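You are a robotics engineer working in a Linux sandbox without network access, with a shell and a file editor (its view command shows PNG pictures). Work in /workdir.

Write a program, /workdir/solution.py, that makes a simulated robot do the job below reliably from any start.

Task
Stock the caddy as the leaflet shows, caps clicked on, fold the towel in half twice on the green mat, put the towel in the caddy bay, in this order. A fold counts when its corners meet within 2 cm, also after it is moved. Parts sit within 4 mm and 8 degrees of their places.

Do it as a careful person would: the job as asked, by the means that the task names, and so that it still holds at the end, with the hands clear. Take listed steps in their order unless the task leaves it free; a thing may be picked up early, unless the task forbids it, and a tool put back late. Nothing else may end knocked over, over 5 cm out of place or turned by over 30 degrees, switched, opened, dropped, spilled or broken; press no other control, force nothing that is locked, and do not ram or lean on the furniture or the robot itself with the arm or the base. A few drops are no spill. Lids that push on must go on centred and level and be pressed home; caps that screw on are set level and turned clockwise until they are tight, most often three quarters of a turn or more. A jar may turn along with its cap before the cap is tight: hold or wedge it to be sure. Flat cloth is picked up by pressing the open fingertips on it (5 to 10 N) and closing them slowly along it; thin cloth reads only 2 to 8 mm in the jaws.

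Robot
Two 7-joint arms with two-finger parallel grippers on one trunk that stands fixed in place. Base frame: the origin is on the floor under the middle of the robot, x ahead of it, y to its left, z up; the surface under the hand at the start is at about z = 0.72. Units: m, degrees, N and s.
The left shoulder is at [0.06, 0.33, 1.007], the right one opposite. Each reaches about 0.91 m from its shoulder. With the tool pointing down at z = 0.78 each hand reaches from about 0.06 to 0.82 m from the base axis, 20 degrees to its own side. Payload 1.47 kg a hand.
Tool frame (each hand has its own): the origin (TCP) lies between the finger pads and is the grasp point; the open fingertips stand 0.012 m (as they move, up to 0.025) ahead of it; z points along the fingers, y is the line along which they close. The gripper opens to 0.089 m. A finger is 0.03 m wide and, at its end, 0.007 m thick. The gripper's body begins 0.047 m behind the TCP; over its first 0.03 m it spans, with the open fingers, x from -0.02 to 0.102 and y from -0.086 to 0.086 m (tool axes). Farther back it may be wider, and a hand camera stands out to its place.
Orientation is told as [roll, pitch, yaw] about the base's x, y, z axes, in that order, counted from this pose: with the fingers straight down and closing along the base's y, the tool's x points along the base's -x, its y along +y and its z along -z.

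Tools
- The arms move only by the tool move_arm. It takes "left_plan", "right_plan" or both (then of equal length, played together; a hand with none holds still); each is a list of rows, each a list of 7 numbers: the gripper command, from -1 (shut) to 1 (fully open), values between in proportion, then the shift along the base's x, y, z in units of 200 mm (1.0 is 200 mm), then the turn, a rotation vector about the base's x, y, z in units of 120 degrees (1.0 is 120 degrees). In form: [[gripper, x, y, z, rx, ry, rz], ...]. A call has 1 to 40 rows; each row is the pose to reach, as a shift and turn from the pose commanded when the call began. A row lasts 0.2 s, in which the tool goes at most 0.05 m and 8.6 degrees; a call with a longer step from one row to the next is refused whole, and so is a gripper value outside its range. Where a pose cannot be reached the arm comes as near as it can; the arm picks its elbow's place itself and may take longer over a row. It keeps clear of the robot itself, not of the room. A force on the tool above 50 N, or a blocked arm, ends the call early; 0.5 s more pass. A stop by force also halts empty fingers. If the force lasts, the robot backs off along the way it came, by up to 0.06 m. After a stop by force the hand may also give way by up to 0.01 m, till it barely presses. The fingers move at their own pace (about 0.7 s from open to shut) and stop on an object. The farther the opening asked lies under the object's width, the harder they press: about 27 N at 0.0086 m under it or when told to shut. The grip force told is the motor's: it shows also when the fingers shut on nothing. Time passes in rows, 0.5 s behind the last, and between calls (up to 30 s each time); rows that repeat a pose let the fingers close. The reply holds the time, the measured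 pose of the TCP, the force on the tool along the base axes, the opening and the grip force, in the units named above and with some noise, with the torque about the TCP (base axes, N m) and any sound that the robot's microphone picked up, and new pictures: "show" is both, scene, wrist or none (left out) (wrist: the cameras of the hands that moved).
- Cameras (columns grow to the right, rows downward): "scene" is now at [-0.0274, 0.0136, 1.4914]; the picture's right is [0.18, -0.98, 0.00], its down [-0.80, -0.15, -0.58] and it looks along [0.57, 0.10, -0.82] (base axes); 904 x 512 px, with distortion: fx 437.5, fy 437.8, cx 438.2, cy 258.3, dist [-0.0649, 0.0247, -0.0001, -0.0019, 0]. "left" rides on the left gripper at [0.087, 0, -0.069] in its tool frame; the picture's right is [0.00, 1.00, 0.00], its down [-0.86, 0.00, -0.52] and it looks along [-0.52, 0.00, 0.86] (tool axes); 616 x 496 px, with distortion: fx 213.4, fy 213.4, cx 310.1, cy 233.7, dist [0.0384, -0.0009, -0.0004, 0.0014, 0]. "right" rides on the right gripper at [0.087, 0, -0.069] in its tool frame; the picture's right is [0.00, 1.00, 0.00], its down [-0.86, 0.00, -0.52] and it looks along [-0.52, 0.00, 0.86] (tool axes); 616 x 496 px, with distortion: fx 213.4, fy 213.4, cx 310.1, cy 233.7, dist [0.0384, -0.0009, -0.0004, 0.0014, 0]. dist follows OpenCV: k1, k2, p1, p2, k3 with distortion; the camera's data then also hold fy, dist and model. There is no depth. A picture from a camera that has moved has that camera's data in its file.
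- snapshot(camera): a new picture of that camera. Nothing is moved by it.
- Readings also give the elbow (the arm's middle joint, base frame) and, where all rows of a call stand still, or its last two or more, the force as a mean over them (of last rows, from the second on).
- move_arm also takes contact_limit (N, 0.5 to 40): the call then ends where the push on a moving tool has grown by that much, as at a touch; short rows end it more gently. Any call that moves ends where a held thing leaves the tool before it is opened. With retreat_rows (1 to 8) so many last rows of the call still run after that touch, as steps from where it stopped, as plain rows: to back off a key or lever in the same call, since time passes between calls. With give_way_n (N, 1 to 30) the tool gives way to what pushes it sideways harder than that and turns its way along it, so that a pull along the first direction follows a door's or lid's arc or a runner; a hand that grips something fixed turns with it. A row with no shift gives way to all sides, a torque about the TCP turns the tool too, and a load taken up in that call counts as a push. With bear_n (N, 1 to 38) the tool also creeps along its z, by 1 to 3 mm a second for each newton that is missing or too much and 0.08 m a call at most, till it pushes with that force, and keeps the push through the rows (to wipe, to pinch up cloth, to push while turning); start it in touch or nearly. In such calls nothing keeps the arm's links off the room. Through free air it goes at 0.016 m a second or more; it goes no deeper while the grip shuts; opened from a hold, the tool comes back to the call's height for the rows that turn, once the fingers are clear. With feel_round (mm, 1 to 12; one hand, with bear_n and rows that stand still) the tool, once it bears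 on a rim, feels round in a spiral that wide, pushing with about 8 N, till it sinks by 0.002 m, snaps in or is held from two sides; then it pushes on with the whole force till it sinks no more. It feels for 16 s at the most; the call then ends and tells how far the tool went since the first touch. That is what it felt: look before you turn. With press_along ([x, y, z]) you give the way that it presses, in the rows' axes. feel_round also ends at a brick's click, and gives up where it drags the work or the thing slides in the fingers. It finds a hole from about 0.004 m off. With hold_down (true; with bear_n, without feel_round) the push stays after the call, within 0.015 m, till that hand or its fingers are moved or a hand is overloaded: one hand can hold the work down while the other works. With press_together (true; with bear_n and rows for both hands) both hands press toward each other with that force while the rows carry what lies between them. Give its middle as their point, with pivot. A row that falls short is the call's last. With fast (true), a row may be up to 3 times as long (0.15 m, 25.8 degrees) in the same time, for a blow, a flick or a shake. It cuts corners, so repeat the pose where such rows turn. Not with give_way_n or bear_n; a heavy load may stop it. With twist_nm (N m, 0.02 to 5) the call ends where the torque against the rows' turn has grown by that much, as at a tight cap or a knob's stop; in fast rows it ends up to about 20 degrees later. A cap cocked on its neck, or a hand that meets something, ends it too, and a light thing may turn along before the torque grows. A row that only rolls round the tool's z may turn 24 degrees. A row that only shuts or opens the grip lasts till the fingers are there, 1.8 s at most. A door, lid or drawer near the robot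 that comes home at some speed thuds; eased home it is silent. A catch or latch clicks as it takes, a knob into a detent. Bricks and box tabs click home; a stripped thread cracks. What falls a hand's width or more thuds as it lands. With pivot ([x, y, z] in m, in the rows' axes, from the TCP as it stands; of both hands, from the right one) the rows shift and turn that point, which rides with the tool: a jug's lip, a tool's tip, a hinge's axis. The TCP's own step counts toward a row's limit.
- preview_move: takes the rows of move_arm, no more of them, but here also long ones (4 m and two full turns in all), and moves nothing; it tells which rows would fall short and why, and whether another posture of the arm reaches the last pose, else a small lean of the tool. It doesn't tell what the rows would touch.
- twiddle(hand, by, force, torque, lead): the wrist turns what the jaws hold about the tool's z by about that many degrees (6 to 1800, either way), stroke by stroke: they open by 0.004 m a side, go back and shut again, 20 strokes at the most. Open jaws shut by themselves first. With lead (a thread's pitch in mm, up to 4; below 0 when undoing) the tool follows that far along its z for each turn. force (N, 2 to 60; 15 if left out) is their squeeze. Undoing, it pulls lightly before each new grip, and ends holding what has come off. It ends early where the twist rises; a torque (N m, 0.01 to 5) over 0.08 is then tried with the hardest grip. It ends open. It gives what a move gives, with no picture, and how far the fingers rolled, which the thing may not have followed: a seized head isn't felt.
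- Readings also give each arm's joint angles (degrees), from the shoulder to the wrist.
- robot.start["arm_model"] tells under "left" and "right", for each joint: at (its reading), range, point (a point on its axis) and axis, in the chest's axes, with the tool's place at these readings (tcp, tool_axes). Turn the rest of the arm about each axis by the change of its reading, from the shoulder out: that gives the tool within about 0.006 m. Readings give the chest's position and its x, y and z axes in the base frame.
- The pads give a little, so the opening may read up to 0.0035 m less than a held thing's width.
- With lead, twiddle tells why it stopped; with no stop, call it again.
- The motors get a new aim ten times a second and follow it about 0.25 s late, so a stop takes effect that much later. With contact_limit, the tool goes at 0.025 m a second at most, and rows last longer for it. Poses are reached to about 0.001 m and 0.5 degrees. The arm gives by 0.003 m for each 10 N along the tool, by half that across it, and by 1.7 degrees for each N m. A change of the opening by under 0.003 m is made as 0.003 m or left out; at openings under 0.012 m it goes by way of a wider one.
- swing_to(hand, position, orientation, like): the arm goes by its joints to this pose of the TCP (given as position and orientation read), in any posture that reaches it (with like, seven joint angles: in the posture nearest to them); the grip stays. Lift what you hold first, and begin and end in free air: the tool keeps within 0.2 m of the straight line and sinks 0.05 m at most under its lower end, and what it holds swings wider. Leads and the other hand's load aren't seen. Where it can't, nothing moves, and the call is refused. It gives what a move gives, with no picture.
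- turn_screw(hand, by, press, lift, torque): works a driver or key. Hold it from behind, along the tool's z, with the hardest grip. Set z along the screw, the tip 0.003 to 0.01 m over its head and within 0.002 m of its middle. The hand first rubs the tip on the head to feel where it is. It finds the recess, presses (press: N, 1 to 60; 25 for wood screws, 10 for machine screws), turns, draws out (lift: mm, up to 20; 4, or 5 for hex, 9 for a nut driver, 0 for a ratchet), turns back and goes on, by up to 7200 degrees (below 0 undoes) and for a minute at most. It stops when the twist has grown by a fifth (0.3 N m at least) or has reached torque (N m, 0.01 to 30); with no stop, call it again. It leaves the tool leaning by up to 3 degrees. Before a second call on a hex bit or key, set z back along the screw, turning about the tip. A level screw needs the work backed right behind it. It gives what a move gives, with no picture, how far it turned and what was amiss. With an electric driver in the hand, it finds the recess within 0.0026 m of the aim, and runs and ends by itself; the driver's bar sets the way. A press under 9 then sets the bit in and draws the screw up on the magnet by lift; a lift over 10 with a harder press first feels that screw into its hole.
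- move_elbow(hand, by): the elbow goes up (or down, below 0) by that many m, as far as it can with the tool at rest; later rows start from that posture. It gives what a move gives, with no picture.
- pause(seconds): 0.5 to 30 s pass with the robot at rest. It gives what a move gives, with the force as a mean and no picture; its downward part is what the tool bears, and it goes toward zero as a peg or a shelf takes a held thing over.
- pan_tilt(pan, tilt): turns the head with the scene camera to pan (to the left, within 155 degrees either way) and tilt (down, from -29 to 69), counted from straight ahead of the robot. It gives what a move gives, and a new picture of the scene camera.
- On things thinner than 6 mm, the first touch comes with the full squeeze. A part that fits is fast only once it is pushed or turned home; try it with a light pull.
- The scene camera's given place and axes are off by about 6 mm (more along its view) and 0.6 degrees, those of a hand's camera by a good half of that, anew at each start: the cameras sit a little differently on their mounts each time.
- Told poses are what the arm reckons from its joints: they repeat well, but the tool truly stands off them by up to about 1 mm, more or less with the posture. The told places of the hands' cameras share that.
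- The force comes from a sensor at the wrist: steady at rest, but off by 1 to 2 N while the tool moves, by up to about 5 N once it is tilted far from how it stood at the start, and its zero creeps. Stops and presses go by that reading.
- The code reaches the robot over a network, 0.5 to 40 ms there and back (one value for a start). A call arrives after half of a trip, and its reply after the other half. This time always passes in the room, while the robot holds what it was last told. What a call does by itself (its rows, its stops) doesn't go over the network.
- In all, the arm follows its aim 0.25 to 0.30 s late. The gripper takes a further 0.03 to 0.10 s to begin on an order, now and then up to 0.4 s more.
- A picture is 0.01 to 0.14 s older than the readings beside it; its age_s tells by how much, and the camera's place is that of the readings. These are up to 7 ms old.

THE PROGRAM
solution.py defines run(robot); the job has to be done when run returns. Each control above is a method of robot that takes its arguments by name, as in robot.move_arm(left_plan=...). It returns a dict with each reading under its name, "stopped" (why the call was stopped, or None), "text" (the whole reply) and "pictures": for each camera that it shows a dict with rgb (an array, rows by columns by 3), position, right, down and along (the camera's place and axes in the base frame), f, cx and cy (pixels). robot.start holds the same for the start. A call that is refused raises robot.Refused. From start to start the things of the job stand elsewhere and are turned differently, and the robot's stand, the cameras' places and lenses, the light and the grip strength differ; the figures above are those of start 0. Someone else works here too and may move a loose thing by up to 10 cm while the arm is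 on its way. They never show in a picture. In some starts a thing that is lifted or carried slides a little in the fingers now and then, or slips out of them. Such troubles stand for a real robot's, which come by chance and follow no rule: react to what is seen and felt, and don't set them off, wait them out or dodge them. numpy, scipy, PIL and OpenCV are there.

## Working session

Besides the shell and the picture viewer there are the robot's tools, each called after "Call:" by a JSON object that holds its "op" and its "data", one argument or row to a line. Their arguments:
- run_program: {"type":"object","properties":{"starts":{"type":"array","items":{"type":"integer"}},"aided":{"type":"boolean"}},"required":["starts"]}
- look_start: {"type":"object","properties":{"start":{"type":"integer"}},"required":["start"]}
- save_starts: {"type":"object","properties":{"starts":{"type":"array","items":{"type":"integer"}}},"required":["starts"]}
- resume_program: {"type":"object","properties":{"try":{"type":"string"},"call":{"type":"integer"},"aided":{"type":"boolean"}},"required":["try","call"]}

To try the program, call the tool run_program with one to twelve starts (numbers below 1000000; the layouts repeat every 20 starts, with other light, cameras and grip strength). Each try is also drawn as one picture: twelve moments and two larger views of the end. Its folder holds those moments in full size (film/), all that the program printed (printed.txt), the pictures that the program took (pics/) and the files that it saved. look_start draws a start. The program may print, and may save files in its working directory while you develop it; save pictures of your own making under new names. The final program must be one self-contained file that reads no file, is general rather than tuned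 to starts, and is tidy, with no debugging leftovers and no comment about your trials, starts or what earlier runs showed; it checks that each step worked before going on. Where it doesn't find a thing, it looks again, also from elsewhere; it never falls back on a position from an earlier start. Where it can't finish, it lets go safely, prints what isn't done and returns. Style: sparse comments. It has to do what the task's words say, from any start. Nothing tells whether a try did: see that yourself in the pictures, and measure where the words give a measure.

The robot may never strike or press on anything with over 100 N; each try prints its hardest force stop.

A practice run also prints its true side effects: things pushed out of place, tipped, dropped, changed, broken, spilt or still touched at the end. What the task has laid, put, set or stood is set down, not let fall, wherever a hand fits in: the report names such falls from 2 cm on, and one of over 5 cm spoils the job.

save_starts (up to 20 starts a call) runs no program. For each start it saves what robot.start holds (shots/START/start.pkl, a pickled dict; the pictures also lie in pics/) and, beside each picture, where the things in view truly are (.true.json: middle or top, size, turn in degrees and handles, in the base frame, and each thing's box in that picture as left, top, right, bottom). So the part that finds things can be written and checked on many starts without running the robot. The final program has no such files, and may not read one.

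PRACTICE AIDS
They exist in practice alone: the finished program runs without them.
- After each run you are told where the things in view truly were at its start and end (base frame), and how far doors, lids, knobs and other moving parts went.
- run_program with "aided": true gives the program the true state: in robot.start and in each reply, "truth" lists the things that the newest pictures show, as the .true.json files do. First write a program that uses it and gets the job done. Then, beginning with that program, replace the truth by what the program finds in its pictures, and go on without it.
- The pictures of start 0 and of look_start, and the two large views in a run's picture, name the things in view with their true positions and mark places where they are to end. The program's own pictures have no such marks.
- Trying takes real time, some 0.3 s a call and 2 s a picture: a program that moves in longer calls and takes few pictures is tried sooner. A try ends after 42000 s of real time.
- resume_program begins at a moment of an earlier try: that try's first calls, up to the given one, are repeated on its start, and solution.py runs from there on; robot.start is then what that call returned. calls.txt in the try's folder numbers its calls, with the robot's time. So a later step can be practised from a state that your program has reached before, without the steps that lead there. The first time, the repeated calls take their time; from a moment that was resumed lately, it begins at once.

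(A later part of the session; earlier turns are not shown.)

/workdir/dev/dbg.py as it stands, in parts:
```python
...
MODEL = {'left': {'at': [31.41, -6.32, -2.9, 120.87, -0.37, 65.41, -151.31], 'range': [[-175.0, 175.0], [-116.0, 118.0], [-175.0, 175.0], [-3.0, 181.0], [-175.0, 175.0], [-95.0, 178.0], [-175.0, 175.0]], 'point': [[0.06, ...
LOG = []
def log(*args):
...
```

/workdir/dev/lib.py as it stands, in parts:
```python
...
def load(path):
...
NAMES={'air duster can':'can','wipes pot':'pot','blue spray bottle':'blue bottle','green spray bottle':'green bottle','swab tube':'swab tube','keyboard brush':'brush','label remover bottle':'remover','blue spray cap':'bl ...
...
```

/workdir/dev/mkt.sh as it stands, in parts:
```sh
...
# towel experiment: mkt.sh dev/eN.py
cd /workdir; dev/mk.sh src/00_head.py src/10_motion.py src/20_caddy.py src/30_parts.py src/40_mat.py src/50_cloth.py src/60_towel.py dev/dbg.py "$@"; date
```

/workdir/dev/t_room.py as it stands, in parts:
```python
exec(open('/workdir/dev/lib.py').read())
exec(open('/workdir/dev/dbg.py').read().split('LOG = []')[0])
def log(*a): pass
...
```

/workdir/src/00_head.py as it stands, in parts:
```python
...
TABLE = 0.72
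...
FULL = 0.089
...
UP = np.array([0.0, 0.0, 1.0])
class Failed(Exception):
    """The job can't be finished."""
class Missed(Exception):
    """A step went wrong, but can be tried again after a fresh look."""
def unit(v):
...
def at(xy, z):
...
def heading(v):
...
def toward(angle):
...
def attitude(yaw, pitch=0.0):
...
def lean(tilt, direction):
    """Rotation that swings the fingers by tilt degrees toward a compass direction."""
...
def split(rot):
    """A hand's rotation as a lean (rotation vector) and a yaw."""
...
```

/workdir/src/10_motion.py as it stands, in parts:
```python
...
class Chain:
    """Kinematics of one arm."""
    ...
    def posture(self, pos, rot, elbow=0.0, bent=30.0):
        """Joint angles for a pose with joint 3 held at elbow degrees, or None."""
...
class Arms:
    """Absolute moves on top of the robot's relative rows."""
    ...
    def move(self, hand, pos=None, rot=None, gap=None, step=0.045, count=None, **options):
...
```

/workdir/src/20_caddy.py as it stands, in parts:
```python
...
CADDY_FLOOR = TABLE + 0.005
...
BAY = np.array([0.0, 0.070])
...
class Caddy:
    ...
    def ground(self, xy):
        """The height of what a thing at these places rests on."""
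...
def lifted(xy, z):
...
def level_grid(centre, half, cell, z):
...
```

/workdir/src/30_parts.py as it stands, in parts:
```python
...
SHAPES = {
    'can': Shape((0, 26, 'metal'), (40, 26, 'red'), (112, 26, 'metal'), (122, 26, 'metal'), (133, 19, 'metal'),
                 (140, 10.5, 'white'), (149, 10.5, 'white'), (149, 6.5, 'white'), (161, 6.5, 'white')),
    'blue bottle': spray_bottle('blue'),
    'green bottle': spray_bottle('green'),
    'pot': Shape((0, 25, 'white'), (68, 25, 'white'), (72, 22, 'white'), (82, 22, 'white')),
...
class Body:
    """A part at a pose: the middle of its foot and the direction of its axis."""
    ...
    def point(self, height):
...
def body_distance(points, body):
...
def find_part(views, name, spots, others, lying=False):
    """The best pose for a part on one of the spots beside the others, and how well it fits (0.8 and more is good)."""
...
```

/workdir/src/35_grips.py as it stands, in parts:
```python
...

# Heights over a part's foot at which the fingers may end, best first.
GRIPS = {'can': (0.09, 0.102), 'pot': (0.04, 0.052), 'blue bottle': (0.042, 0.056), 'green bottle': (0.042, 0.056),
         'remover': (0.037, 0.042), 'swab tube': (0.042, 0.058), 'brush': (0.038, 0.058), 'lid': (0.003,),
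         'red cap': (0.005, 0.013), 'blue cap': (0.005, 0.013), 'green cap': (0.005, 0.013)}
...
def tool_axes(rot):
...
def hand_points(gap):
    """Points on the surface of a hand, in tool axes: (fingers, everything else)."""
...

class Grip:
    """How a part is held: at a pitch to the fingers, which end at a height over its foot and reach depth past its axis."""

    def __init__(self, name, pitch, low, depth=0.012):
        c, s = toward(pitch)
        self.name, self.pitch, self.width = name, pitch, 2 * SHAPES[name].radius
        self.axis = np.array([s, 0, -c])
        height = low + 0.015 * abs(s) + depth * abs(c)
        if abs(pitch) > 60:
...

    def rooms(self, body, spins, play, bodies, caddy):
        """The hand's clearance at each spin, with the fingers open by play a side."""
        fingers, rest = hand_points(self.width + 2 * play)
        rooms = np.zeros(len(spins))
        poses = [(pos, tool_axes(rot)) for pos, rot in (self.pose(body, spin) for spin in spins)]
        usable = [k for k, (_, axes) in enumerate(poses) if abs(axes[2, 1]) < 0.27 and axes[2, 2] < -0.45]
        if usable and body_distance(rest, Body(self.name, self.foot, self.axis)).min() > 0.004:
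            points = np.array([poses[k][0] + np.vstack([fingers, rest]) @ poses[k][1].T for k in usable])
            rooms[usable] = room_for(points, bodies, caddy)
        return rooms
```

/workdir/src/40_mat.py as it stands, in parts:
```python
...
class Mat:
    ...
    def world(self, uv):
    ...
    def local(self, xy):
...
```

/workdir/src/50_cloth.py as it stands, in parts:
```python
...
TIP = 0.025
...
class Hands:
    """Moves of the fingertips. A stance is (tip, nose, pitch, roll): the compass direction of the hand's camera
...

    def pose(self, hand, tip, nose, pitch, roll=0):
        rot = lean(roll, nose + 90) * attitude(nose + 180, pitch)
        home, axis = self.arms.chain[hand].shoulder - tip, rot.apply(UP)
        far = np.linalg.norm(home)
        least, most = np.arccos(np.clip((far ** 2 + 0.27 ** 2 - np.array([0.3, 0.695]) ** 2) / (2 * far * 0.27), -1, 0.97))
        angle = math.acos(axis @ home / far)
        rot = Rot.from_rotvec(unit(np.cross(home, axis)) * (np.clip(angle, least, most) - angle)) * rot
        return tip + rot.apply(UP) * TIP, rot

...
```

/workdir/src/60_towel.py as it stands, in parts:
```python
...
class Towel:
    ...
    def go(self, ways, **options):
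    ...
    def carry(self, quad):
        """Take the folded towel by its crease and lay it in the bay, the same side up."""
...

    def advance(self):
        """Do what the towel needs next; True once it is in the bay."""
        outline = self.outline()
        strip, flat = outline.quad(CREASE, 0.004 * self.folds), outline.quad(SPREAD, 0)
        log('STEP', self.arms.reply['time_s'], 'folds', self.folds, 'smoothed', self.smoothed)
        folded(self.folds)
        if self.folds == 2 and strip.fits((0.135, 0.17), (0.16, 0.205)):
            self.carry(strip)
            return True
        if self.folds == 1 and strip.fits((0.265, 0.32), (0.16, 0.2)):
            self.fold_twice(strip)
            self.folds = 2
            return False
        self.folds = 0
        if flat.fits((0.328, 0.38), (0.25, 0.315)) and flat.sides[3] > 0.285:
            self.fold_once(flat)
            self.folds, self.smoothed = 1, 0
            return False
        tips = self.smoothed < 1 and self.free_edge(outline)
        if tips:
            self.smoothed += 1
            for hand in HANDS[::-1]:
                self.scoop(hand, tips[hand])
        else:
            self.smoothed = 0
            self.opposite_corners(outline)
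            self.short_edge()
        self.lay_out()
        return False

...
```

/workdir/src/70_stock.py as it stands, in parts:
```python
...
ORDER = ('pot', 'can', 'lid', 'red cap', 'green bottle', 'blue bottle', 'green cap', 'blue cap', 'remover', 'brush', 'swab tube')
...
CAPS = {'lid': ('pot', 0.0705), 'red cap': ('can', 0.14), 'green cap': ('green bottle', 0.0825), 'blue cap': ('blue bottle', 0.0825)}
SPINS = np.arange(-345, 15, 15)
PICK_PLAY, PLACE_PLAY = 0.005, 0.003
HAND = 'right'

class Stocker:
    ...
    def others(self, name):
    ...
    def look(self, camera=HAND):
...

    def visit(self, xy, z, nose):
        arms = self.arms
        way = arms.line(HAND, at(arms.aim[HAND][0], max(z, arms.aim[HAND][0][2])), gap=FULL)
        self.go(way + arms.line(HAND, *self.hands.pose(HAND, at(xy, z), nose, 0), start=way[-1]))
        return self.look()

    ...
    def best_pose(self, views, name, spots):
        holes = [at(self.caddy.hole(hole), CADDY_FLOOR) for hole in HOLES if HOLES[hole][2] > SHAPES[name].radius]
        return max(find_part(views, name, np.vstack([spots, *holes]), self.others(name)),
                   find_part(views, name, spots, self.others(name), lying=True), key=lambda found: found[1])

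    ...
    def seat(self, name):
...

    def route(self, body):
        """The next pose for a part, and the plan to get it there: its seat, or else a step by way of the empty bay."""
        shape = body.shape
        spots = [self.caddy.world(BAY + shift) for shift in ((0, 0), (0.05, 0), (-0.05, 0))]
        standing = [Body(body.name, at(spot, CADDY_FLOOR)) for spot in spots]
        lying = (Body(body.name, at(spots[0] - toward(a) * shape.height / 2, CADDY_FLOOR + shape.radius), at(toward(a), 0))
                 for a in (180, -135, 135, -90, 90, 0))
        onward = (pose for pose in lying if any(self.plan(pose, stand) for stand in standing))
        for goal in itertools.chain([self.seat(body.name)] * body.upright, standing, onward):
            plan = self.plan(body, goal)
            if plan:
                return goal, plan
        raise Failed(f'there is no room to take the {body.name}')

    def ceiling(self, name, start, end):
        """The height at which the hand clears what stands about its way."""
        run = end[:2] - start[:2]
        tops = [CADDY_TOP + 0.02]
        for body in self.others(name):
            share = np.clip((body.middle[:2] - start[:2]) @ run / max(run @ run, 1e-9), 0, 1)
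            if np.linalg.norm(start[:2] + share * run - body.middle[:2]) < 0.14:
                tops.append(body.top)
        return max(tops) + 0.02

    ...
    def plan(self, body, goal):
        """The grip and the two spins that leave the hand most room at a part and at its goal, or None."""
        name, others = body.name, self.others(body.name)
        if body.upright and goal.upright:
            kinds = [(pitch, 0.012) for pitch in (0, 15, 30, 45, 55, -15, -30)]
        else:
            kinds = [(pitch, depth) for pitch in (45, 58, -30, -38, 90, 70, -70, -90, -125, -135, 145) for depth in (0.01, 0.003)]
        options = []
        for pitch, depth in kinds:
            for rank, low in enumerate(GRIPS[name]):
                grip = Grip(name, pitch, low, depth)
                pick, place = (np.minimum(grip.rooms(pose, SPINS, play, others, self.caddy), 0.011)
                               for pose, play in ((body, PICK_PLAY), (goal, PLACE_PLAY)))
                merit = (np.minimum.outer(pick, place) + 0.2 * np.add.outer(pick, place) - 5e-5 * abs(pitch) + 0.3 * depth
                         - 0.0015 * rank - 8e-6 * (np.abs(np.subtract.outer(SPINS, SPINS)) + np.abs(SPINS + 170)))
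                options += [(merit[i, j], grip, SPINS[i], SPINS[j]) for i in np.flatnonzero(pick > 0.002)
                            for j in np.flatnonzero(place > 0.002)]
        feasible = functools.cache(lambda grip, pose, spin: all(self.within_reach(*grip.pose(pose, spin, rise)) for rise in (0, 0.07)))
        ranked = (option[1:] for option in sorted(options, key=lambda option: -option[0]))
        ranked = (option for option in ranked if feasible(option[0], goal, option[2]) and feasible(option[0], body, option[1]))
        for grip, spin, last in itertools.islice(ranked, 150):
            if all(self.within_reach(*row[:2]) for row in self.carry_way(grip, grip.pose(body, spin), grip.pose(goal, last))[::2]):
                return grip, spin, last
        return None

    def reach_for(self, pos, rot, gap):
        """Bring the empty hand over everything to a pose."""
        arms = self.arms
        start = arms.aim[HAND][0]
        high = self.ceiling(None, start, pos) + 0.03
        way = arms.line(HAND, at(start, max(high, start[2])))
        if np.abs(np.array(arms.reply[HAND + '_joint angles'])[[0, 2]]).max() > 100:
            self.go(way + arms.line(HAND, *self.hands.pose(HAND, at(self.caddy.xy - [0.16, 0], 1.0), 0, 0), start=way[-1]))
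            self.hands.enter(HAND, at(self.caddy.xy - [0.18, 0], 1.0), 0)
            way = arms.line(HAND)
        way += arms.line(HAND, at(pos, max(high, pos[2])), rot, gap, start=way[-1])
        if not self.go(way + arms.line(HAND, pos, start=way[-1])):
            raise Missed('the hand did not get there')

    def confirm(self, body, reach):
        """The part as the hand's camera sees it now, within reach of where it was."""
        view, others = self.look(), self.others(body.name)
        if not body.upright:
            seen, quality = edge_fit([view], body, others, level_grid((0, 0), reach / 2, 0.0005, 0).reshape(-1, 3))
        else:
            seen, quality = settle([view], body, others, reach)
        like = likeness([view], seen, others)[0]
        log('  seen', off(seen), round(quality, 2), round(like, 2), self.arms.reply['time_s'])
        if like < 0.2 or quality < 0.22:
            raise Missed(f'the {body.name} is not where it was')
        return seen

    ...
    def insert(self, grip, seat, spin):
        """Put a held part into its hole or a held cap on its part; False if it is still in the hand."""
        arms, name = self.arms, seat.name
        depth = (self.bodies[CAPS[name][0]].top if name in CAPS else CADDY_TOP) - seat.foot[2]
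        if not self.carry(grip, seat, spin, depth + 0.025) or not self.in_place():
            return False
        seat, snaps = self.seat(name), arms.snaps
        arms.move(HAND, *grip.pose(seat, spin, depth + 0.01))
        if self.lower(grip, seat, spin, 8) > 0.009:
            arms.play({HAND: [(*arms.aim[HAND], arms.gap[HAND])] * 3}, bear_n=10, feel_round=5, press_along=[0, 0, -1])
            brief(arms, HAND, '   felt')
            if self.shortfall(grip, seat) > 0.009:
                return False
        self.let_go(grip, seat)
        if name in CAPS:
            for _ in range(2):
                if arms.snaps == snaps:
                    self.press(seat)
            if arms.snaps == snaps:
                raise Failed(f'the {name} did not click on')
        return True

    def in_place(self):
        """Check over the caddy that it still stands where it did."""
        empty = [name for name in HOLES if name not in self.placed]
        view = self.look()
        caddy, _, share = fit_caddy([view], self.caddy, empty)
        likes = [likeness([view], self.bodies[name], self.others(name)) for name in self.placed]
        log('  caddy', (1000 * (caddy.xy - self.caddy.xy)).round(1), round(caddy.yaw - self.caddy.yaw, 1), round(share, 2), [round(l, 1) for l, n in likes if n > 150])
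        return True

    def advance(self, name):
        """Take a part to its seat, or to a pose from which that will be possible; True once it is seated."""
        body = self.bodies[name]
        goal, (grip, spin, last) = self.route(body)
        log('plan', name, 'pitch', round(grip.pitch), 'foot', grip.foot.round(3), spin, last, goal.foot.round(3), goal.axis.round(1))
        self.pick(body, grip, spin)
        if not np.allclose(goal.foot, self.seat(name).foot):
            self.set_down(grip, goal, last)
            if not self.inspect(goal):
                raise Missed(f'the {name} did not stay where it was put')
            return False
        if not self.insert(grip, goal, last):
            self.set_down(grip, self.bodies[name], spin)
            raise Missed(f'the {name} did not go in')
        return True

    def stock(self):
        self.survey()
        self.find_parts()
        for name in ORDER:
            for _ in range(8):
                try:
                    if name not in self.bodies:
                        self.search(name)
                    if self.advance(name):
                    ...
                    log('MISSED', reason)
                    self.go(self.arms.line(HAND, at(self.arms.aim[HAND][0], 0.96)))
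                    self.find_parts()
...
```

```bash
cd /workdir && cp src/60_towel.py old/60_towel_v3.py && cp src/70_stock.py old/70_stock_v2.py && python3 - <<'E'
import re
def sub(f, old, new, n=1):
    s=open(f).read(); assert s.count(old)>=1, (f, old[:60]); open(f,'w').write(s.replace(old,new) if n==0 else s.replace(old,new,n))
f='src/50_cloth.py'
sub(f,'''    def pose(self, hand, tip, nose, pitch, roll=0):
        rot = lean(roll, nose + 90) * attitude(nose + 180, pitch)
        home, axis''','''    def pose(self, hand, tip, nose, pitch, roll=0):
        rot = lean(roll, nose + 90) * attitude(nose + 180, pitch)
        return self.eased(hand, tip + rot.apply(UP) * TIP, rot)

    def eased(self, hand, pos, rot):
        tip = pos - rot.apply(UP) * TIP
        home, axis''')
f='src/35_grips.py'
sub(f,'''class Grip:''','''def spins_on(body):
    """The hand's turns about a part's axis that are worth trying; on a lying part the fingers stay about level."""
    if abs(body.axis[2]) > 0.9:
        return SPINS
    return (heading(body.axis) + np.add.outer([0, 180], [0, -10, 10, -19, 19]).ravel()) % 360 - 360


class Grip:''')
sub(f,'''    def rooms(self, body, spins, play, bodies, caddy):
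        """The hand's clearance at each spin, with the fingers open by play a side."""
        fingers, rest = hand_points(self.width + 2 * play)
        rooms = np.zeros(len(spins))
        poses = [(pos, tool_axes(rot)) for pos, rot in (self.pose(body, spin) for spin in spins)]
        usable = [k for k, (_, axes) in enumerate(poses) if abs(axes[2, 1]) < 0.27 and axes[2, 2] < -0.45]''','''    def rooms(self, body, play, bodies, caddy):
        """The hand's clearance at each spin, with the fingers open by play a side."""
        fingers, rest = hand_points(self.width + 2 * play)
        poses = [(pos, tool_axes(rot)) for pos, rot in (self.pose(body, spin) for spin in spins_on(body))]
        rooms = np.zeros(len(poses))
        usable = [k for k, (_, axes) in enumerate(poses) if axes[2, 2] < -0.45]''')
sub(f,'''GRIPS = {''','''SPINS = np.arange(-345, 15, 15)
GRIPS = {''')
sub(f,'''# Heights over a part's foot at which the fingers may end, best first.
SPINS = np.arange(-345, 15, 15)
''','''SPINS = np.arange(-345, 15, 15)
# Heights over a part's foot at which the fingers may end, best first.
''')
f='src/70_stock.py'
sub(f,"SPINS = np.arange(-345, 15, 15)\n","")
s=open(f).read()
a=s.index('    def route(self, body):'); b=s.index('    def ceiling(')
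s=s[:a]+'''    def clear_of_all(self, pose):
        """How far a part in this pose is from the other parts."""
        points = np.linspace(pose.foot, pose.point(pose.shape.height), 9)
        return min((body_distance(points, other).min() for other in self.others(pose.name)), default=1) - pose.shape.radius

    def stopovers(self, body):
        """Poses on a part's way to standing upright, on the most open spots in front of the caddy or in its bay."""
        name, shape = body.name, body.shape
        spots = np.vstack([self.caddy.xy + level_grid((-0.22, 0), (0.02, 0.16), 0.04, 0)[..., :2].reshape(-1, 2), self.caddy.world(BAY)])
        spots = lifted(spots, self.caddy.ground(spots))
        standing = sorted((Body(name, spot) for spot in spots), key=lambda pose: -self.clear_of_all(pose))
        standing = [*standing[:6:2], Body(name, spots[-1])]
        yield from (pose for pose in standing if self.clear_of_all(pose) > 0.015)
        for angle, stand in itertools.product((180, -135, 135, -90, 90, 0), standing):
            axis = at(toward(angle), 0)
            pose = Body(name, stand.foot - axis * shape.height / 2 + shape.radius * UP, axis)
            if self.clear_of_all(pose) > 0.015 and self.plan(pose, stand):
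                yield pose

    def route(self, name):
        """The next move on a part's way to its seat, as (part, goal, plan); it may be to clear a neighbour away."""
        body = self.bodies[name]
        loose = sorted((other for other in self.others(name) if other.name not in self.placed),
                       key=lambda other: np.linalg.norm(other.middle - body.middle))
        moves = itertools.chain([(body, self.seat(name))] * body.upright,
                                ((part, goal) for part in [body, *loose[:2]] for goal in self.stopovers(part)))
        for part, goal in moves:
            plan = np.linalg.norm(goal.foot - part.foot) + np.linalg.norm(goal.axis - part.axis) > 0.02 and self.plan(part, goal)
            if plan:
                return part, goal, plan
        raise Failed(f'there is no room to take the {name}')

'''+s[b:]
open(f,'w').write(s)
sub(f,'''            kinds = [(pitch, depth) for pitch in (45, 58, -30, -38, 90, 70, -70, -90, -125, -135, 145) for depth in (0.01, 0.003)]
        options = []''','''            kinds = [(pitch, depth) for pitch in (45, 58, -30, -38, 90, 70, -70, -90, -125, -135, 145)
                     for depth in (0.01, 0.003, -0.003) if depth > 0 or abs(toward(pitch)[0]) > 0.5]
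        spins, lasts, options = spins_on(body), spins_on(goal), []''')
sub(f,"grip.rooms(pose, SPINS, play, others, self.caddy)","grip.rooms(pose, play, others, self.caddy)")
sub(f,"(np.abs(np.subtract.outer(SPINS, SPINS)) + np.abs(SPINS + 170))","(np.abs(np.subtract.outer(spins, lasts)) + np.abs(lasts + 170))")
sub(f,"grip, SPINS[i], SPINS[j])","grip, spins[i], lasts[j])")
sub(f,'''    def visit(self, xy, z, nose):
        arms = self.arms
        way = arms.line(HAND, at(arms.aim[HAND][0], max(z, arms.aim[HAND][0][2])), gap=FULL)
        self.go(way + arms.line(HAND, *self.hands.pose(HAND, at(xy, z), nose, 0), start=way[-1]))
        return self.look()''','''    def rise(self, z):
        pos, rot = self.arms.aim[HAND]
        return self.arms.line(HAND, *self.hands.eased(HAND, at(pos, max(z, pos[2])), rot))

    def visit(self, xy, z, nose):
        way = self.rise(z)
        self.go(way + self.arms.line(HAND, *self.hands.pose(HAND, at(xy, z), nose, 0), FULL, start=way[-1]))
        return self.look()''')
sub(f,'''        start = arms.aim[HAND][0]
        high = self.ceiling(None, start, pos) + 0.03
        way = arms.line(HAND, at(start, max(high, start[2])))''','''        high = self.ceiling(None, arms.aim[HAND][0], pos) + 0.03
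        way = self.rise(high)''')
sub(f,'''        way += arms.line(HAND, at(pos, max(high, pos[2])), rot, gap, start=way[-1])
        if not self.go(way + arms.line(HAND, pos, start=way[-1])):
            raise''','''        way += arms.line(HAND, *self.hands.eased(HAND, at(pos, max(high, pos[2])), rot), gap, start=way[-1])
        self.go(way + arms.line(HAND, pos, rot, start=way[-1]))
        if np.linalg.norm(arms.pose(HAND)[0] - pos) > 0.004:
            raise''')
sub(f,"if like < 0.2 or quality < 0.22:","if quality < 0.22 or like < 0.2 and body.upright:")
sub(f,'''        return max(find_part(views, name, np.vstack([spots, *holes]), self.others(name)),
                   find_part(views, name, spots, self.others(name), lying=True), key=lambda found: found[1])''','''        body, fit = max(find_part(views, name, np.vstack([spots, *holes]), self.others(name)),
                        find_part(views, name, spots, self.others(name), lying=True), key=lambda found: found[1])
        if body and abs(body.axis[2]) < 0.15:
            axis, middle = unit(at(body.axis, 0)), at(body.middle, self.caddy.ground(body.middle[:2]) + body.shape.radius)
            if abs(middle[2] - body.middle[2]) < 0.005:
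                body = Body(name, middle - axis * body.shape.height / 2, axis)
        return body, fit''')
s=open(f).read()
a=s.index('    def in_place(self):'); b=s.index('    def advance(')
s=s[:a]+s[b:]
open(f,'w').write(s)
sub(f,"if not self.carry(grip, seat, spin, depth + 0.025) or not self.in_place():\n            return False\n        seat, snaps = self.seat(name), arms.snaps\n        arms.move(HAND, *grip.pose(seat, spin, depth + 0.01))\n","self.carry(grip, seat, spin, depth + 0.01)\n        snaps = arms.snaps\n")
sub(f,'''        body = self.bodies[name]
        goal, (grip, spin, last) = self.route(body)
        log('plan', name,''','''        body, goal, (grip, spin, last) = self.route(name)
        log('plan', body.name,''')
sub(f,"raise Missed(f'the {name} did not stay where it was put')","raise Missed(f'the {body.name} did not stay where it was put')")
sub(f,"self.go(self.arms.line(HAND, at(self.arms.aim[HAND][0], 0.96)))","self.go(self.rise(0.96))")
E
cat > dev/t_plan.py <<'E'
exec(open('/workdir/dev/lib.py').read())
log=lambda *a:None
class R: pass
rng=np.random.default_rng(int(sys.argv[1]))
for k in range(int(sys.argv[1]),int(sys.argv[2])):
    r=R(); r.start=pickle.load(open(f'/workdir/shots/{k}/start.pkl','rb'))
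    T={}
    for f in glob.glob(f'/workdir/shots/{k}/pics/*.true.json'): T.update({t['name']:t for t in json.load(open(f))['things']})
    a=Arms(r); s=Stocker(a,Hands(a)); c=T['cleaning caddy']; s.caddy=Caddy(*c['centre'][:2],c['yaw']+90)
    s.bodies={NAMES[n]:Body(NAMES[n],at(t['centre'],TABLE)) for n,t in T.items() if n in NAMES}
    line=f'{k}: '; t0=time.time(); bad=[]
    for n in ORDER:
        if n in s.bodies:
            keep=dict(s.bodies)
            p=s.plan(s.bodies[n],s.seat(n)); line+=f'{p[0].pitch}' if p else f'**{n}**'
            for _ in range(400):
                ax=at(toward(rng.uniform(0,360)),0); xy=keep[n].foot[:2]+(s.seat(n).foot[:2]-keep[n].foot[:2])*rng.uniform(0,.7)+rng.normal(size=2)*0.06
                z=s.caddy.ground(xy); b=Body(n,at(xy,z+SHAPES[n].radius)-ax*SHAPES[n].height/2,ax)
                P=np.linspace(b.foot,b.point(b.shape.height),8); side=at(toward(heading(ax)+90),0)*b.shape.radius*.9
                if b.middle[0]>s.caddy.xy[0]-0.33 and s.clear_of_all(b)>0 and (s.caddy.ground(np.vstack([P+side,P-side])[:,:2])==z).all(): break
            steps='('
            if n in CAPS and rng.random()<0.4: b=Body(n,at(b.middle,z+b.shape.height),-UP); steps+='i'
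            s.bodies[n]=b
            for it in range(6):
                try: part,g,_=s.route(n)
                except Failed: steps+='X'; bad.append((n,s.caddy.local(s.bodies[n].middle[:2]).round(2).tolist(),round(float(z),3),s.bodies[n].axis.round(1).tolist())); break
                if np.allclose(g.foot,s.seat(n).foot): break
                steps+='n' if part.name!=n else 'u' if g.upright else 'l'
                s.bodies[part.name]=g
            line+=steps+') '; s.bodies=keep
        s.bodies[n]=s.seat(n); s.placed.add(n)
    print(line,round(time.time()-t0),s.caddy.xy.round(2),bad,flush=True)
E
cd dev; (timeout 500 python3 t_plan.py 0 5 & timeout 500 python3 t_plan.py 5 11; wait)
```

```text
0: 0(u) 30(u) 0(ilu) 15(u) 0(u) 0(u) -15(lu) -15(u) 0(u) 0(u) 0(u)  12 [ 0.64 -0.04] []
5: 0(u) 30(lu) 15(lu) 15(u) 0(u) 0(u) 15(ilu) 15(lu) 0(u) 0(u) 0(u)  23 [ 0.7  -0.18] []
1: 0(u) 30(u) 0(lu) 15(u) 0(lu) 0(u) -15(ilu) 15(lu) 0(lu) 0(u) 0(u)  28 [ 0.69 -0.15] []
6: 15(u) 30(u) 30(ilu) 15(ilu) 15(u) 0(u) 15(u) 15(ilu) 0(u) 0(u) 15(u)  26 [ 0.74 -0.25] []
7: 0(u) 30(lu) 0(ilu) 15(u) 0(u) 15(u) -15(ilu) 15(ilu) 0(u) 0(u) 0(u)  30 [ 0.69 -0.19] []
2: 0(u) 30(u) 0(ilu) -15(innnnnn) 0(lu) 0(u) -15(u) 15(ilu) 0(u) 0(lu) 15(u)  78 [ 0.64 -0.17] []
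8: 0(u) 30(u) -15(u) 15(u) 0(lu) 0(u) -15(innnnnn) -15(ilu) 0(u) -15(u) 15(u)  92 [ 0.64 -0.16] []
9: 0(u) 30(lu) 0(lu) -15(ilu) 0(u) 0(u) -15(innlu) 15(lu) 15(u) 15(lu) 0(lu)  83 [ 0.63 -0.17] []
3: 0(lu) 30(u) -15(u) 15(u) 0(nnnnnn) 15(u) 15(ilu) -15(innnnnn) 0(u) 0(lu) 0(u)  170 [ 0.64 -0.2 ] []
10: 15(u) 30(lu) 30(inlu) 30(inlu) 15(u) 15(lu) 15(ilu) 15(ilu) 0(u) 0(u) 0(u)  70 [ 0.76 -0.1 ] []
4: 15(u) 30(u) 15(lu) 15(u) 0(u) 0(u) 15(ilu) 15(lu) 0(u) 0(u) 0(X)  38 [ 0.71 -0.11] [('swab tube', [-0.14, 0.07], 0.72, [-0.1, 1.0, 0.0])]
```

```bash
cd /workdir && python3 - <<'E'
f='src/70_stock.py'; s=open(f).read()
old=s[s.index("        for angle, stand in itertools.product((180"):s.index("    def route(self, name):")]
new='''        for angle, stand in itertools.product((180, -135, 135, -90, 90, 0), standing):
            axis = at(toward(angle), 0)
            pose = Body(name, stand.foot - axis * shape.height / 2 + shape.radius * UP, axis)
            if self.clear_of_all(pose) > 0.015 and self.plan(body, pose) and self.plan(pose, stand):
                yield pose
        if body.axis[2] < -0.9:
            yield from (Body(name, stand.point(shape.height), -UP) for stand in standing if self.clear_of_all(stand) > 0.015)

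'''
open(f,'w').write(s.replace(old,new))
f='dev/t_plan.py'; s=open(f).read()
s=s.replace("for it in range(6):","for it in range(5):").replace("else 'l'\n","else 'i' if g.axis[2]<-.9 else 'l'\n                if it==4: bad.append((n,s.caddy.local(s.bodies[n].middle[:2]).round(2).tolist(),round(float(z),3),s.bodies[n].axis.round(1).tolist()))\n")
open(f,'w').write(s)
E
cd dev; (timeout 560 python3 t_plan.py 0 5 & timeout 560 python3 t_plan.py 8 17; wait)
```

```text
0: 0(u) 30(u) 0(ilu) 15(u) 0(u) 0(u) -15(lu) -15(u) 0(u) 0(u) 0(u)  13 [ 0.64 -0.04] []
1: 0(u) 30(u) 0(lu) 15(u) 0(lu) 0(u) -15(ilu) 15(lu) 0(lu) 0(u) 0(u)  29 [ 0.69 -0.15] []
2: 0(u) 30(u) 0(ilu) -15(iilu) 0(lu) 0(u) -15(u) 15(ilu) 0(u) 0(lu) 15(u)  31 [ 0.64 -0.17] []
8: 0(lu) 30(u) -15(u) 15(u) 0(lu) 0(u) -15(iiiiii) -15(ilu) 0(u) -15(lu) 15(u)  76 [ 0.64 -0.16] [('green cap', [-0.2, -0.07], 0.72, [-0.0, -0.0, -1.0])]
9: 0(u) 30(u) 0(ilu) -15(u) 0(u) 0(u) -15(iilu) 15(lu) 15(u) 15(lu) 0(u)  47 [ 0.63 -0.17] []
3: 0(lu) 30(u) -15(u) 15(u) 0(nnnnn) 15(u) 15(ilu) -15(iilu) 0(u) 0(lu) 0(u)  68 [ 0.64 -0.2 ] [('green bottle', [-0.14, 0.16], 0.72, [0.1, -1.0, 0.0])]
4: 15(u) 30(u) 15(lu) 15(u) 0(u) 0(u) 15(ilu) 15(lu) 0(u) 0(u) 0(X)  31 [ 0.71 -0.11] [('swab tube', [-0.14, 0.07], 0.72, [-0.1, 1.0, 0.0])]
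10: 15(lu) 30(lu) 30(iiiiii) 30(lu) 15(lu) 15(u) 15(lu) 15(ilu) 0(u) 0(u) 0(u)  88 [ 0.76 -0.1 ] [('lid', [-0.2, 0.16], 0.72, [-0.0, -0.0, -1.0])]
11: 0(u) 30(u) 0(u) 30(iilu) 0(nnnnn) 0(u) -15(lu) 15(nnnu) 0(lu) 0(u) 0(u)  74 [ 0.65 -0.21] [('green bottle', [-0.14, 0.01], 0.72, [-0.1, -1.0, 0.0])]
12: 0(lu) 30(u) 0(lu) 15(ilu) 0(u) 0(u) 15(u) -15(lu) 0(u) -15(lu) 15(u)  38 [ 0.65 -0.2 ] []
13: 0(u) 30(u) 0(u) 15(ilu) 0(lu) 0(lu) 15(u) 15(u) 0(u) -15(u) 0(u)  17 [ 0.63 -0.15] []
14: 15(u) 30(u) 15(u) 15(u) 0(u) 15(lu) 15(ilu) 15(u) 0(lu) 0(u) 15(u)  21 [ 0.7 -0.3] []
15: 0(u) 30(u) 0(u) -15(u) 0(lu) 0(nu) -15(iiiiii) 15(u) 0(u) 0(u) 0(u)  106 [ 0.65 -0.13] [('green cap', [-0.0, 0.07], 0.72, [-0.0, -0.0, -1.0])]
16: 0(u) 30(u) 0(u) 15(u) 0(u) 0(u) -15(u) 15(nu) 0(u) 0(lu) 0(u)  24 [ 0.66 -0.18] []
```

```bash
cd /workdir/dev && cat > t_inv.py <<'E'
exec(open('/workdir/dev/lib.py').read())
log=lambda *a:None
class R: pass
for k,n in ((8,'green cap'),(15,'green cap'),(10,'lid')):
    r=R(); r.start=pickle.load(open(f'/workdir/shots/{k}/start.pkl','rb'))
    T={}
    for f in glob.glob(f'/workdir/shots/{k}/pics/*.true.json'): T.update({t['name']:t for t in json.load(open(f))['things']})
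    a=Arms(r); s=Stocker(a,Hands(a)); c=T['cleaning caddy']; s.caddy=Caddy(*c['centre'][:2],c['yaw']+90)
    s.bodies={NAMES[m]:Body(NAMES[m],at(t['centre'],TABLE)) for m,t in T.items() if m in NAMES}
    for m in ORDER[:ORDER.index(n)]: s.bodies[m]=s.seat(m); s.placed.add(m)
    sh=SHAPES[n]
    print(k,n,s.caddy.xy,[(m,(b.foot[:2]-s.caddy.xy).round(2).tolist()) for m,b in s.bodies.items() if m not in s.placed])
    for xy in (s.caddy.world(BAY),s.caddy.xy+[-.22,-.16],s.caddy.xy+[-.22,0],s.caddy.xy+[-.22,.16],s.caddy.xy+[-.22,.24]):
        st=Body(n,at(xy,s.caddy.ground(xy))); inv=Body(n,st.point(sh.height),-UP); out=''
        for ang in range(0,360,45):
            ax=at(toward(ang),0); ly=Body(n,st.foot-ax*sh.height/2+sh.radius*UP,ax)
            p,q=s.plan(inv,ly),s.plan(ly,st); out+=f" {ang}:{p and p[0].pitch}/{q and q[0].pitch}"
        print('  ',(xy-s.caddy.xy).round(2),round(s.clear_of_all(st),3),out.replace('None','-'))
E
python3 t_inv.py
```

```text
8 green cap [ 0.638 -0.165] [('swab tube', [-0.31, -0.03]), ('brush', [-0.3, -0.22]), ('remover', [-0.17, 0.05]), ('blue cap', [-0.17, 0.1]), ('green cap', [-0.31, 0.02])]
   [-0.    0.07] 0.107  0:-/- 45:-125/- 90:-/58 135:-/58 180:-/58 225:-/58 270:-125/- 315:145/-
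   [-0.22 -0.16] 0.069  0:-/- 45:-/- 90:-/- 135:-/- 180:-/- 225:-/- 270:-/- 315:-/-
   [-0.22  0.  ] 0.04  0:-/- 45:-/- 90:-/- 135:-/- 180:-/- 225:-/- 270:-/- 315:-/-
   [-0.22  0.16] 0.052  0:-125/58 45:145/58 90:-125/58 135:-/58 180:-125/58 225:-125/-38 270:-125/58 315:-125/58
   [-0.22  0.24] 0.122  0:-125/58 45:145/58 90:-125/58 135:145/58 180:-125/-38 225:-125/-38 270:-125/58 315:-125/-38
15 green cap [ 0.651 -0.126] [('swab tube', [-0.23, -0.0]), ('brush', [-0.28, 0.14]), ('remover', [-0.26, 0.05]), ('blue cap', [-0.32, 0.09]), ('green cap', [-0.29, -0.03])]
   [0.   0.07] 0.107  0:-125/- 45:-125/- 90:-/58 135:-/58 180:-/58 225:-/58 270:-125/- 315:145/-
   [-0.22 -0.16] 0.129  0:-/- 45:-/- 90:-/- 135:-/- 180:-/- 225:-/- 270:-/- 315:-/-
   [-0.22  0.  ] -0.013  0:-/- 45:-/- 90:-/- 135:-/- 180:-/- 225:-/- 270:-/- 315:-/-
   [-0.22  0.16] 0.035  0:-/58 45:-/58 90:-/58 135:145/45 180:145/- 225:-125/- 270:-125/- 315:-135/-38
   [-0.22  0.24] 0.087  0:-125/58 45:-125/- 90:-125/58 135:145/58 180:-125/-38 225:-/58 270:-125/58 315:-125/-38
10 lid [ 0.755 -0.104] [('blue bottle', [-0.19, 0.0]), ('green bottle', [-0.19, 0.08]), ('swab tube', [-0.32, 0.06]), ('brush', [-0.27, -0.2]), ('remover', [-0.29, 0.12]), ('blue cap', [-0.26, -0.09]), ('green cap', [-0.27, -0.02]), ('red cap', [-0.32, -0.12]), ('lid', [-0.21, -0.17])]
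   [-0.    0.07] 0.106  0:-125/- 45:-125/- 90:-125/- 135:-/-30 180:-/58 225:-/-30 270:-/58 315:-125/-
   [-0.22 -0.16] 0.027  0:-/58 45:-/-38 90:-125/58 135:-135/45 180:-125/- 225:145/- 270:-125/-38 315:-135/45
   [-0.22  0.  ] -0.011  0:-125/- 45:-125/- 90:-/- 135:-/- 180:-/45 225:-/58 270:-/- 315:-/-
   [-0.22  0.16] 0.039  0:-125/- 45:-/- 90:-/58 135:-/-30 180:-/58 225:-/- 270:-125/- 315:-125/-
   [-0.22  0.24] 0.1  0:145/- 45:-125/- 90:-/- 135:145/-30 180:-/-30 225:-/58 270:-/-38 315:-125/-30
```

```bash
cd /workdir/dev && cat > t_inv2.py <<'E'
exec(open('/workdir/dev/lib.py').read())
exec(open('/workdir/dev/dbg.py').read().split('LOG = []')[0])
def log(*a): pass
s=Stocker.__new__(Stocker); s.chain=Chain(MODEL['right'],np.array([0,0,1.007])); s.caddy=Caddy(.651,-.126,0); s.bodies={}; s.placed=set()
for xy in ((.43,-.286),(.43,-.1),(.55,-.286)):
  print(xy)
  for tilt in (32,58,-32,-58):
    out=''
    for nose in range(0,360,45):
        rot=attitude(nose+180,tilt); j=s.chain.posture(at(xy,.75),rot)
        out+=f' {nose}:'+('None' if j is None else str(j[[1,3,4,5,6]].round().astype(int).tolist()).replace(' ',''))
    print(tilt,out)
E
python3 t_inv2.py
```

```text
(0.43, -0.286)
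32  0:[18,168,11,-39,2] 45:[9,152,106,21,-143] 90:[14,143,54,40,-144] 135:[23,127,24,57,-157] 180:None 225:[25,123,-18,61,163] 270:[17,138,-44,46,147] 315:[9,151,-87,27,141]
58  0:None 45:None 90:[28,133,61,66,-161] 135:[42,106,28,86,-163] 180:None 225:[45,99,-21,91,166] 270:[32,125,-49,72,160] 315:[19,151,-96,56,168]
-32  0:[28,118,3,66,3] 45:[25,123,-18,61,-17] 90:[17,138,-44,46,-33] 135:[9,151,-87,27,-39] 180:None 225:[9,152,106,21,37] 270:[14,143,54,40,36] 315:[23,127,24,57,23]
-58  0:[50,89,4,99,3] 45:[45,99,-21,91,-14] 90:[32,125,-49,72,-20] 135:[19,151,-96,56,-12] 180:None 225:[16,157,115,55,8] 270:[28,133,61,66,19] 315:[42,106,28,86,17]
(0.43, -0.1)
32  0:[16,141,-107,17,136] 45:[22,155,-25,-30,2] 90:[18,139,74,30,-134] 135:[26,123,37,52,-144] 180:[35,106,14,69,-163] 225:None 270:[30,115,-27,60,151] 315:[21,133,-56,39,137]
58  0:None 45:None 90:[26,137,89,57,-160] 135:[41,107,45,78,-154] 180:[58,75,18,103,-164] 225:None 270:[49,93,-33,89,157] 315:[32,126,-68,64,156]
-32  0:[35,106,14,69,17] 45:[37,103,-6,72,-7] 90:[30,115,-27,60,-29] 135:[21,133,-56,39,-43] 180:[16,141,-107,17,-44] 225:None 270:[18,139,74,30,46] 315:[26,123,37,52,36]
-58  0:[58,75,18,103,16] 45:[62,66,-8,109,-7] 90:[49,93,-33,89,-23] 135:[32,126,-68,64,-24] 180:[20,148,-126,51,-11] 225:[18,153,157,49,4] 270:[26,137,89,57,20] 315:[41,107,45,78,26]
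(0.55, -0.286)
32  0:[26,146,12,-24,-3] 45:[23,132,88,21,-125] 90:[29,119,47,46,-133] 135:[40,97,22,69,-152] 180:None 225:[43,93,-17,73,157] 270:[32,114,-40,52,137] 315:[23,130,-77,26,125]
58  0:[47,147,9,-72,2] 45:[27,136,114,49,-161] 90:[41,109,60,70,-149] 135:[62,67,30,101,-153] 180:None 225:[68,55,-24,109,156] 270:[45,101,-52,77,149] 315:[29,131,-99,53,157]
-32  0:[47,85,2,80,3] 45:[43,93,-17,73,-23] 90:[32,114,-40,52,-43] 135:[23,130,-77,26,-55] 180:None 225:[23,132,88,21,55] 270:[29,119,47,46,47] 315:[40,97,22,69,28]
-58  0:None 45:[68,56,-24,109,-24] 90:[45,101,-52,77,-31] 135:[29,131,-99,53,-23] 180:None 225:[27,136,114,49,19] 270:[41,109,60,70,31] 315:[62,67,30,101,27]
```

```bash
cd /workdir && python3 - <<'E'
f='src/70_stock.py'; s=open(f).read()
old=s[s.index("        spots = np.vstack([self.caddy.xy + level_grid"):s.index("        for angle, stand in itertools.product((180")]
new='''        areas = [level_grid(self.caddy.xy + [-0.225, y], (0.025, 0.025), 0.025, TABLE).reshape(-1, 3) for y in (-0.14, -0.02, 0.1, 0.22)]
        standing = [max((Body(name, spot) for spot in area), key=self.clear_of_all) for area in areas]
        standing = sorted([*standing, Body(name, at(self.caddy.world(BAY), CADDY_FLOOR))], key=self.clear_of_all, reverse=True)
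        standing = [pose for pose in standing if self.clear_of_all(pose) > 0.015]
        yield from standing
'''
s=s.replace(old,new).replace("for stand in standing if self.clear_of_all(stand) > 0.015)","for stand in standing)")
open(f,'w').write(s)
E
cd dev; (timeout 560 python3 t_plan.py 0 8 & timeout 560 python3 t_plan.py 8 17; wait)
```

```text
0: 0(u) 30(u) 0(ilu) 15(u) 0(u) 0(u) -15(lu) -15(u) 0(u) 0(u) 0(u)  14 [ 0.64 -0.04] []
8: 0(lu) 30(u) -15(u) 15(u) 0(lu) 0(u) -15(ilu) -15(ilu) 0(u) -15(lu) 15(u)  23 [ 0.64 -0.16] []
1: 0(u) 30(u) 0(lu) 15(u) 0(lu) 0(u) -15(ilu) 15(lu) 0(lu) 0(u) 0(u)  27 [ 0.69 -0.15] []
9: 0(u) 30(u) 0(ilu) -15(u) 0(u) 0(u) -15(ilu) 15(lu) 15(u) 15(lu) 0(u)  28 [ 0.63 -0.17] []
2: 0(u) 30(u) 0(ilu) -15(ilu) 0(lu) 0(u) -15(u) 15(ilu) 0(u) 0(lu) 15(u)  25 [ 0.64 -0.17] []
10: 15(lu) 30(lu) 30(ilu) 30(lu) 15(lu) 15(u) 15(lu) 15(ilu) 0(u) 0(u) 0(u)  37 [ 0.76 -0.1 ] []
3: 0(lu) 30(u) -15(u) 15(u) 0(nnnnn) 15(u) 15(ilu) -15(ilu) 0(u) 0(lu) 0(u)  56 [ 0.64 -0.2 ] [('green bottle', [-0.14, 0.16], 0.72, [0.1, -1.0, 0.0])]
4: 15(u) 30(u) 15(lu) 15(u) 0(u) 0(u) 15(ilu) 15(lu) 0(u) 0(u) 0(X)  32 [ 0.71 -0.11] [('swab tube', [-0.14, 0.07], 0.72, [-0.1, 1.0, 0.0])]
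5: 0(lu) 30(lu) 15(u) 15(u) 0(u) 0(u) 15(u) 15(ilu) 0(u) 0(u) 0(lu)  20 [ 0.7  -0.18] []
11: 0(u) 30(u) 0(u) 30(iilu) 0(nnnnn) 0(u) -15(lu) 15(nnnu) 0(lu) 0(u) 0(u)  93 [ 0.65 -0.21] [('green bottle', [-0.14, 0.01], 0.72, [-0.1, -1.0, 0.0])]
12: 0(lu) 30(u) 0(lu) 15(ilu) 0(u) 0(u) 15(u) -15(lu) 0(u) -15(lu) 15(u)  25 [ 0.65 -0.2 ] []
13: 0(u) 30(u) 0(u) 15(ilu) 0(lu) 0(lu) 15(u) 15(u) 0(u) -15(u) 0(u)  14 [ 0.63 -0.15] []
6: 15(lu) 30(u) 30(ilu) 15(ilu) 15(u) 0(nnnnn) 15(ilu) 15(u) 0(u) 0(u) 15(u)  59 [ 0.74 -0.25] [('blue bottle', [-0.15, -0.06], 0.72, [-0.1, 1.0, 0.0])]
14: 15(u) 30(u) 15(u) 15(u) 0(u) 15(lu) 15(ilu) 15(u) 0(lu) 0(u) 15(u)  21 [ 0.7 -0.3] []
7: 0(u) 30(lu) 0(u) 15(lu) 0(u) 15(u) -15(u) 15(lu) 0(u) 0(u) 0(u)  22 [ 0.69 -0.19] []
15: 0(u) 30(u) 0(u) -15(u) 0(lu) 0(nu) -15(ilu) 15(u) 0(u) 0(u) 0(u)  32 [ 0.65 -0.13] []
16: 0(u) 30(u) 0(u) 15(u) 0(u) 0(u) -15(u) 15(lu) 0(u) 0(lu) 0(u)  14 [ 0.66 -0.18] []
```

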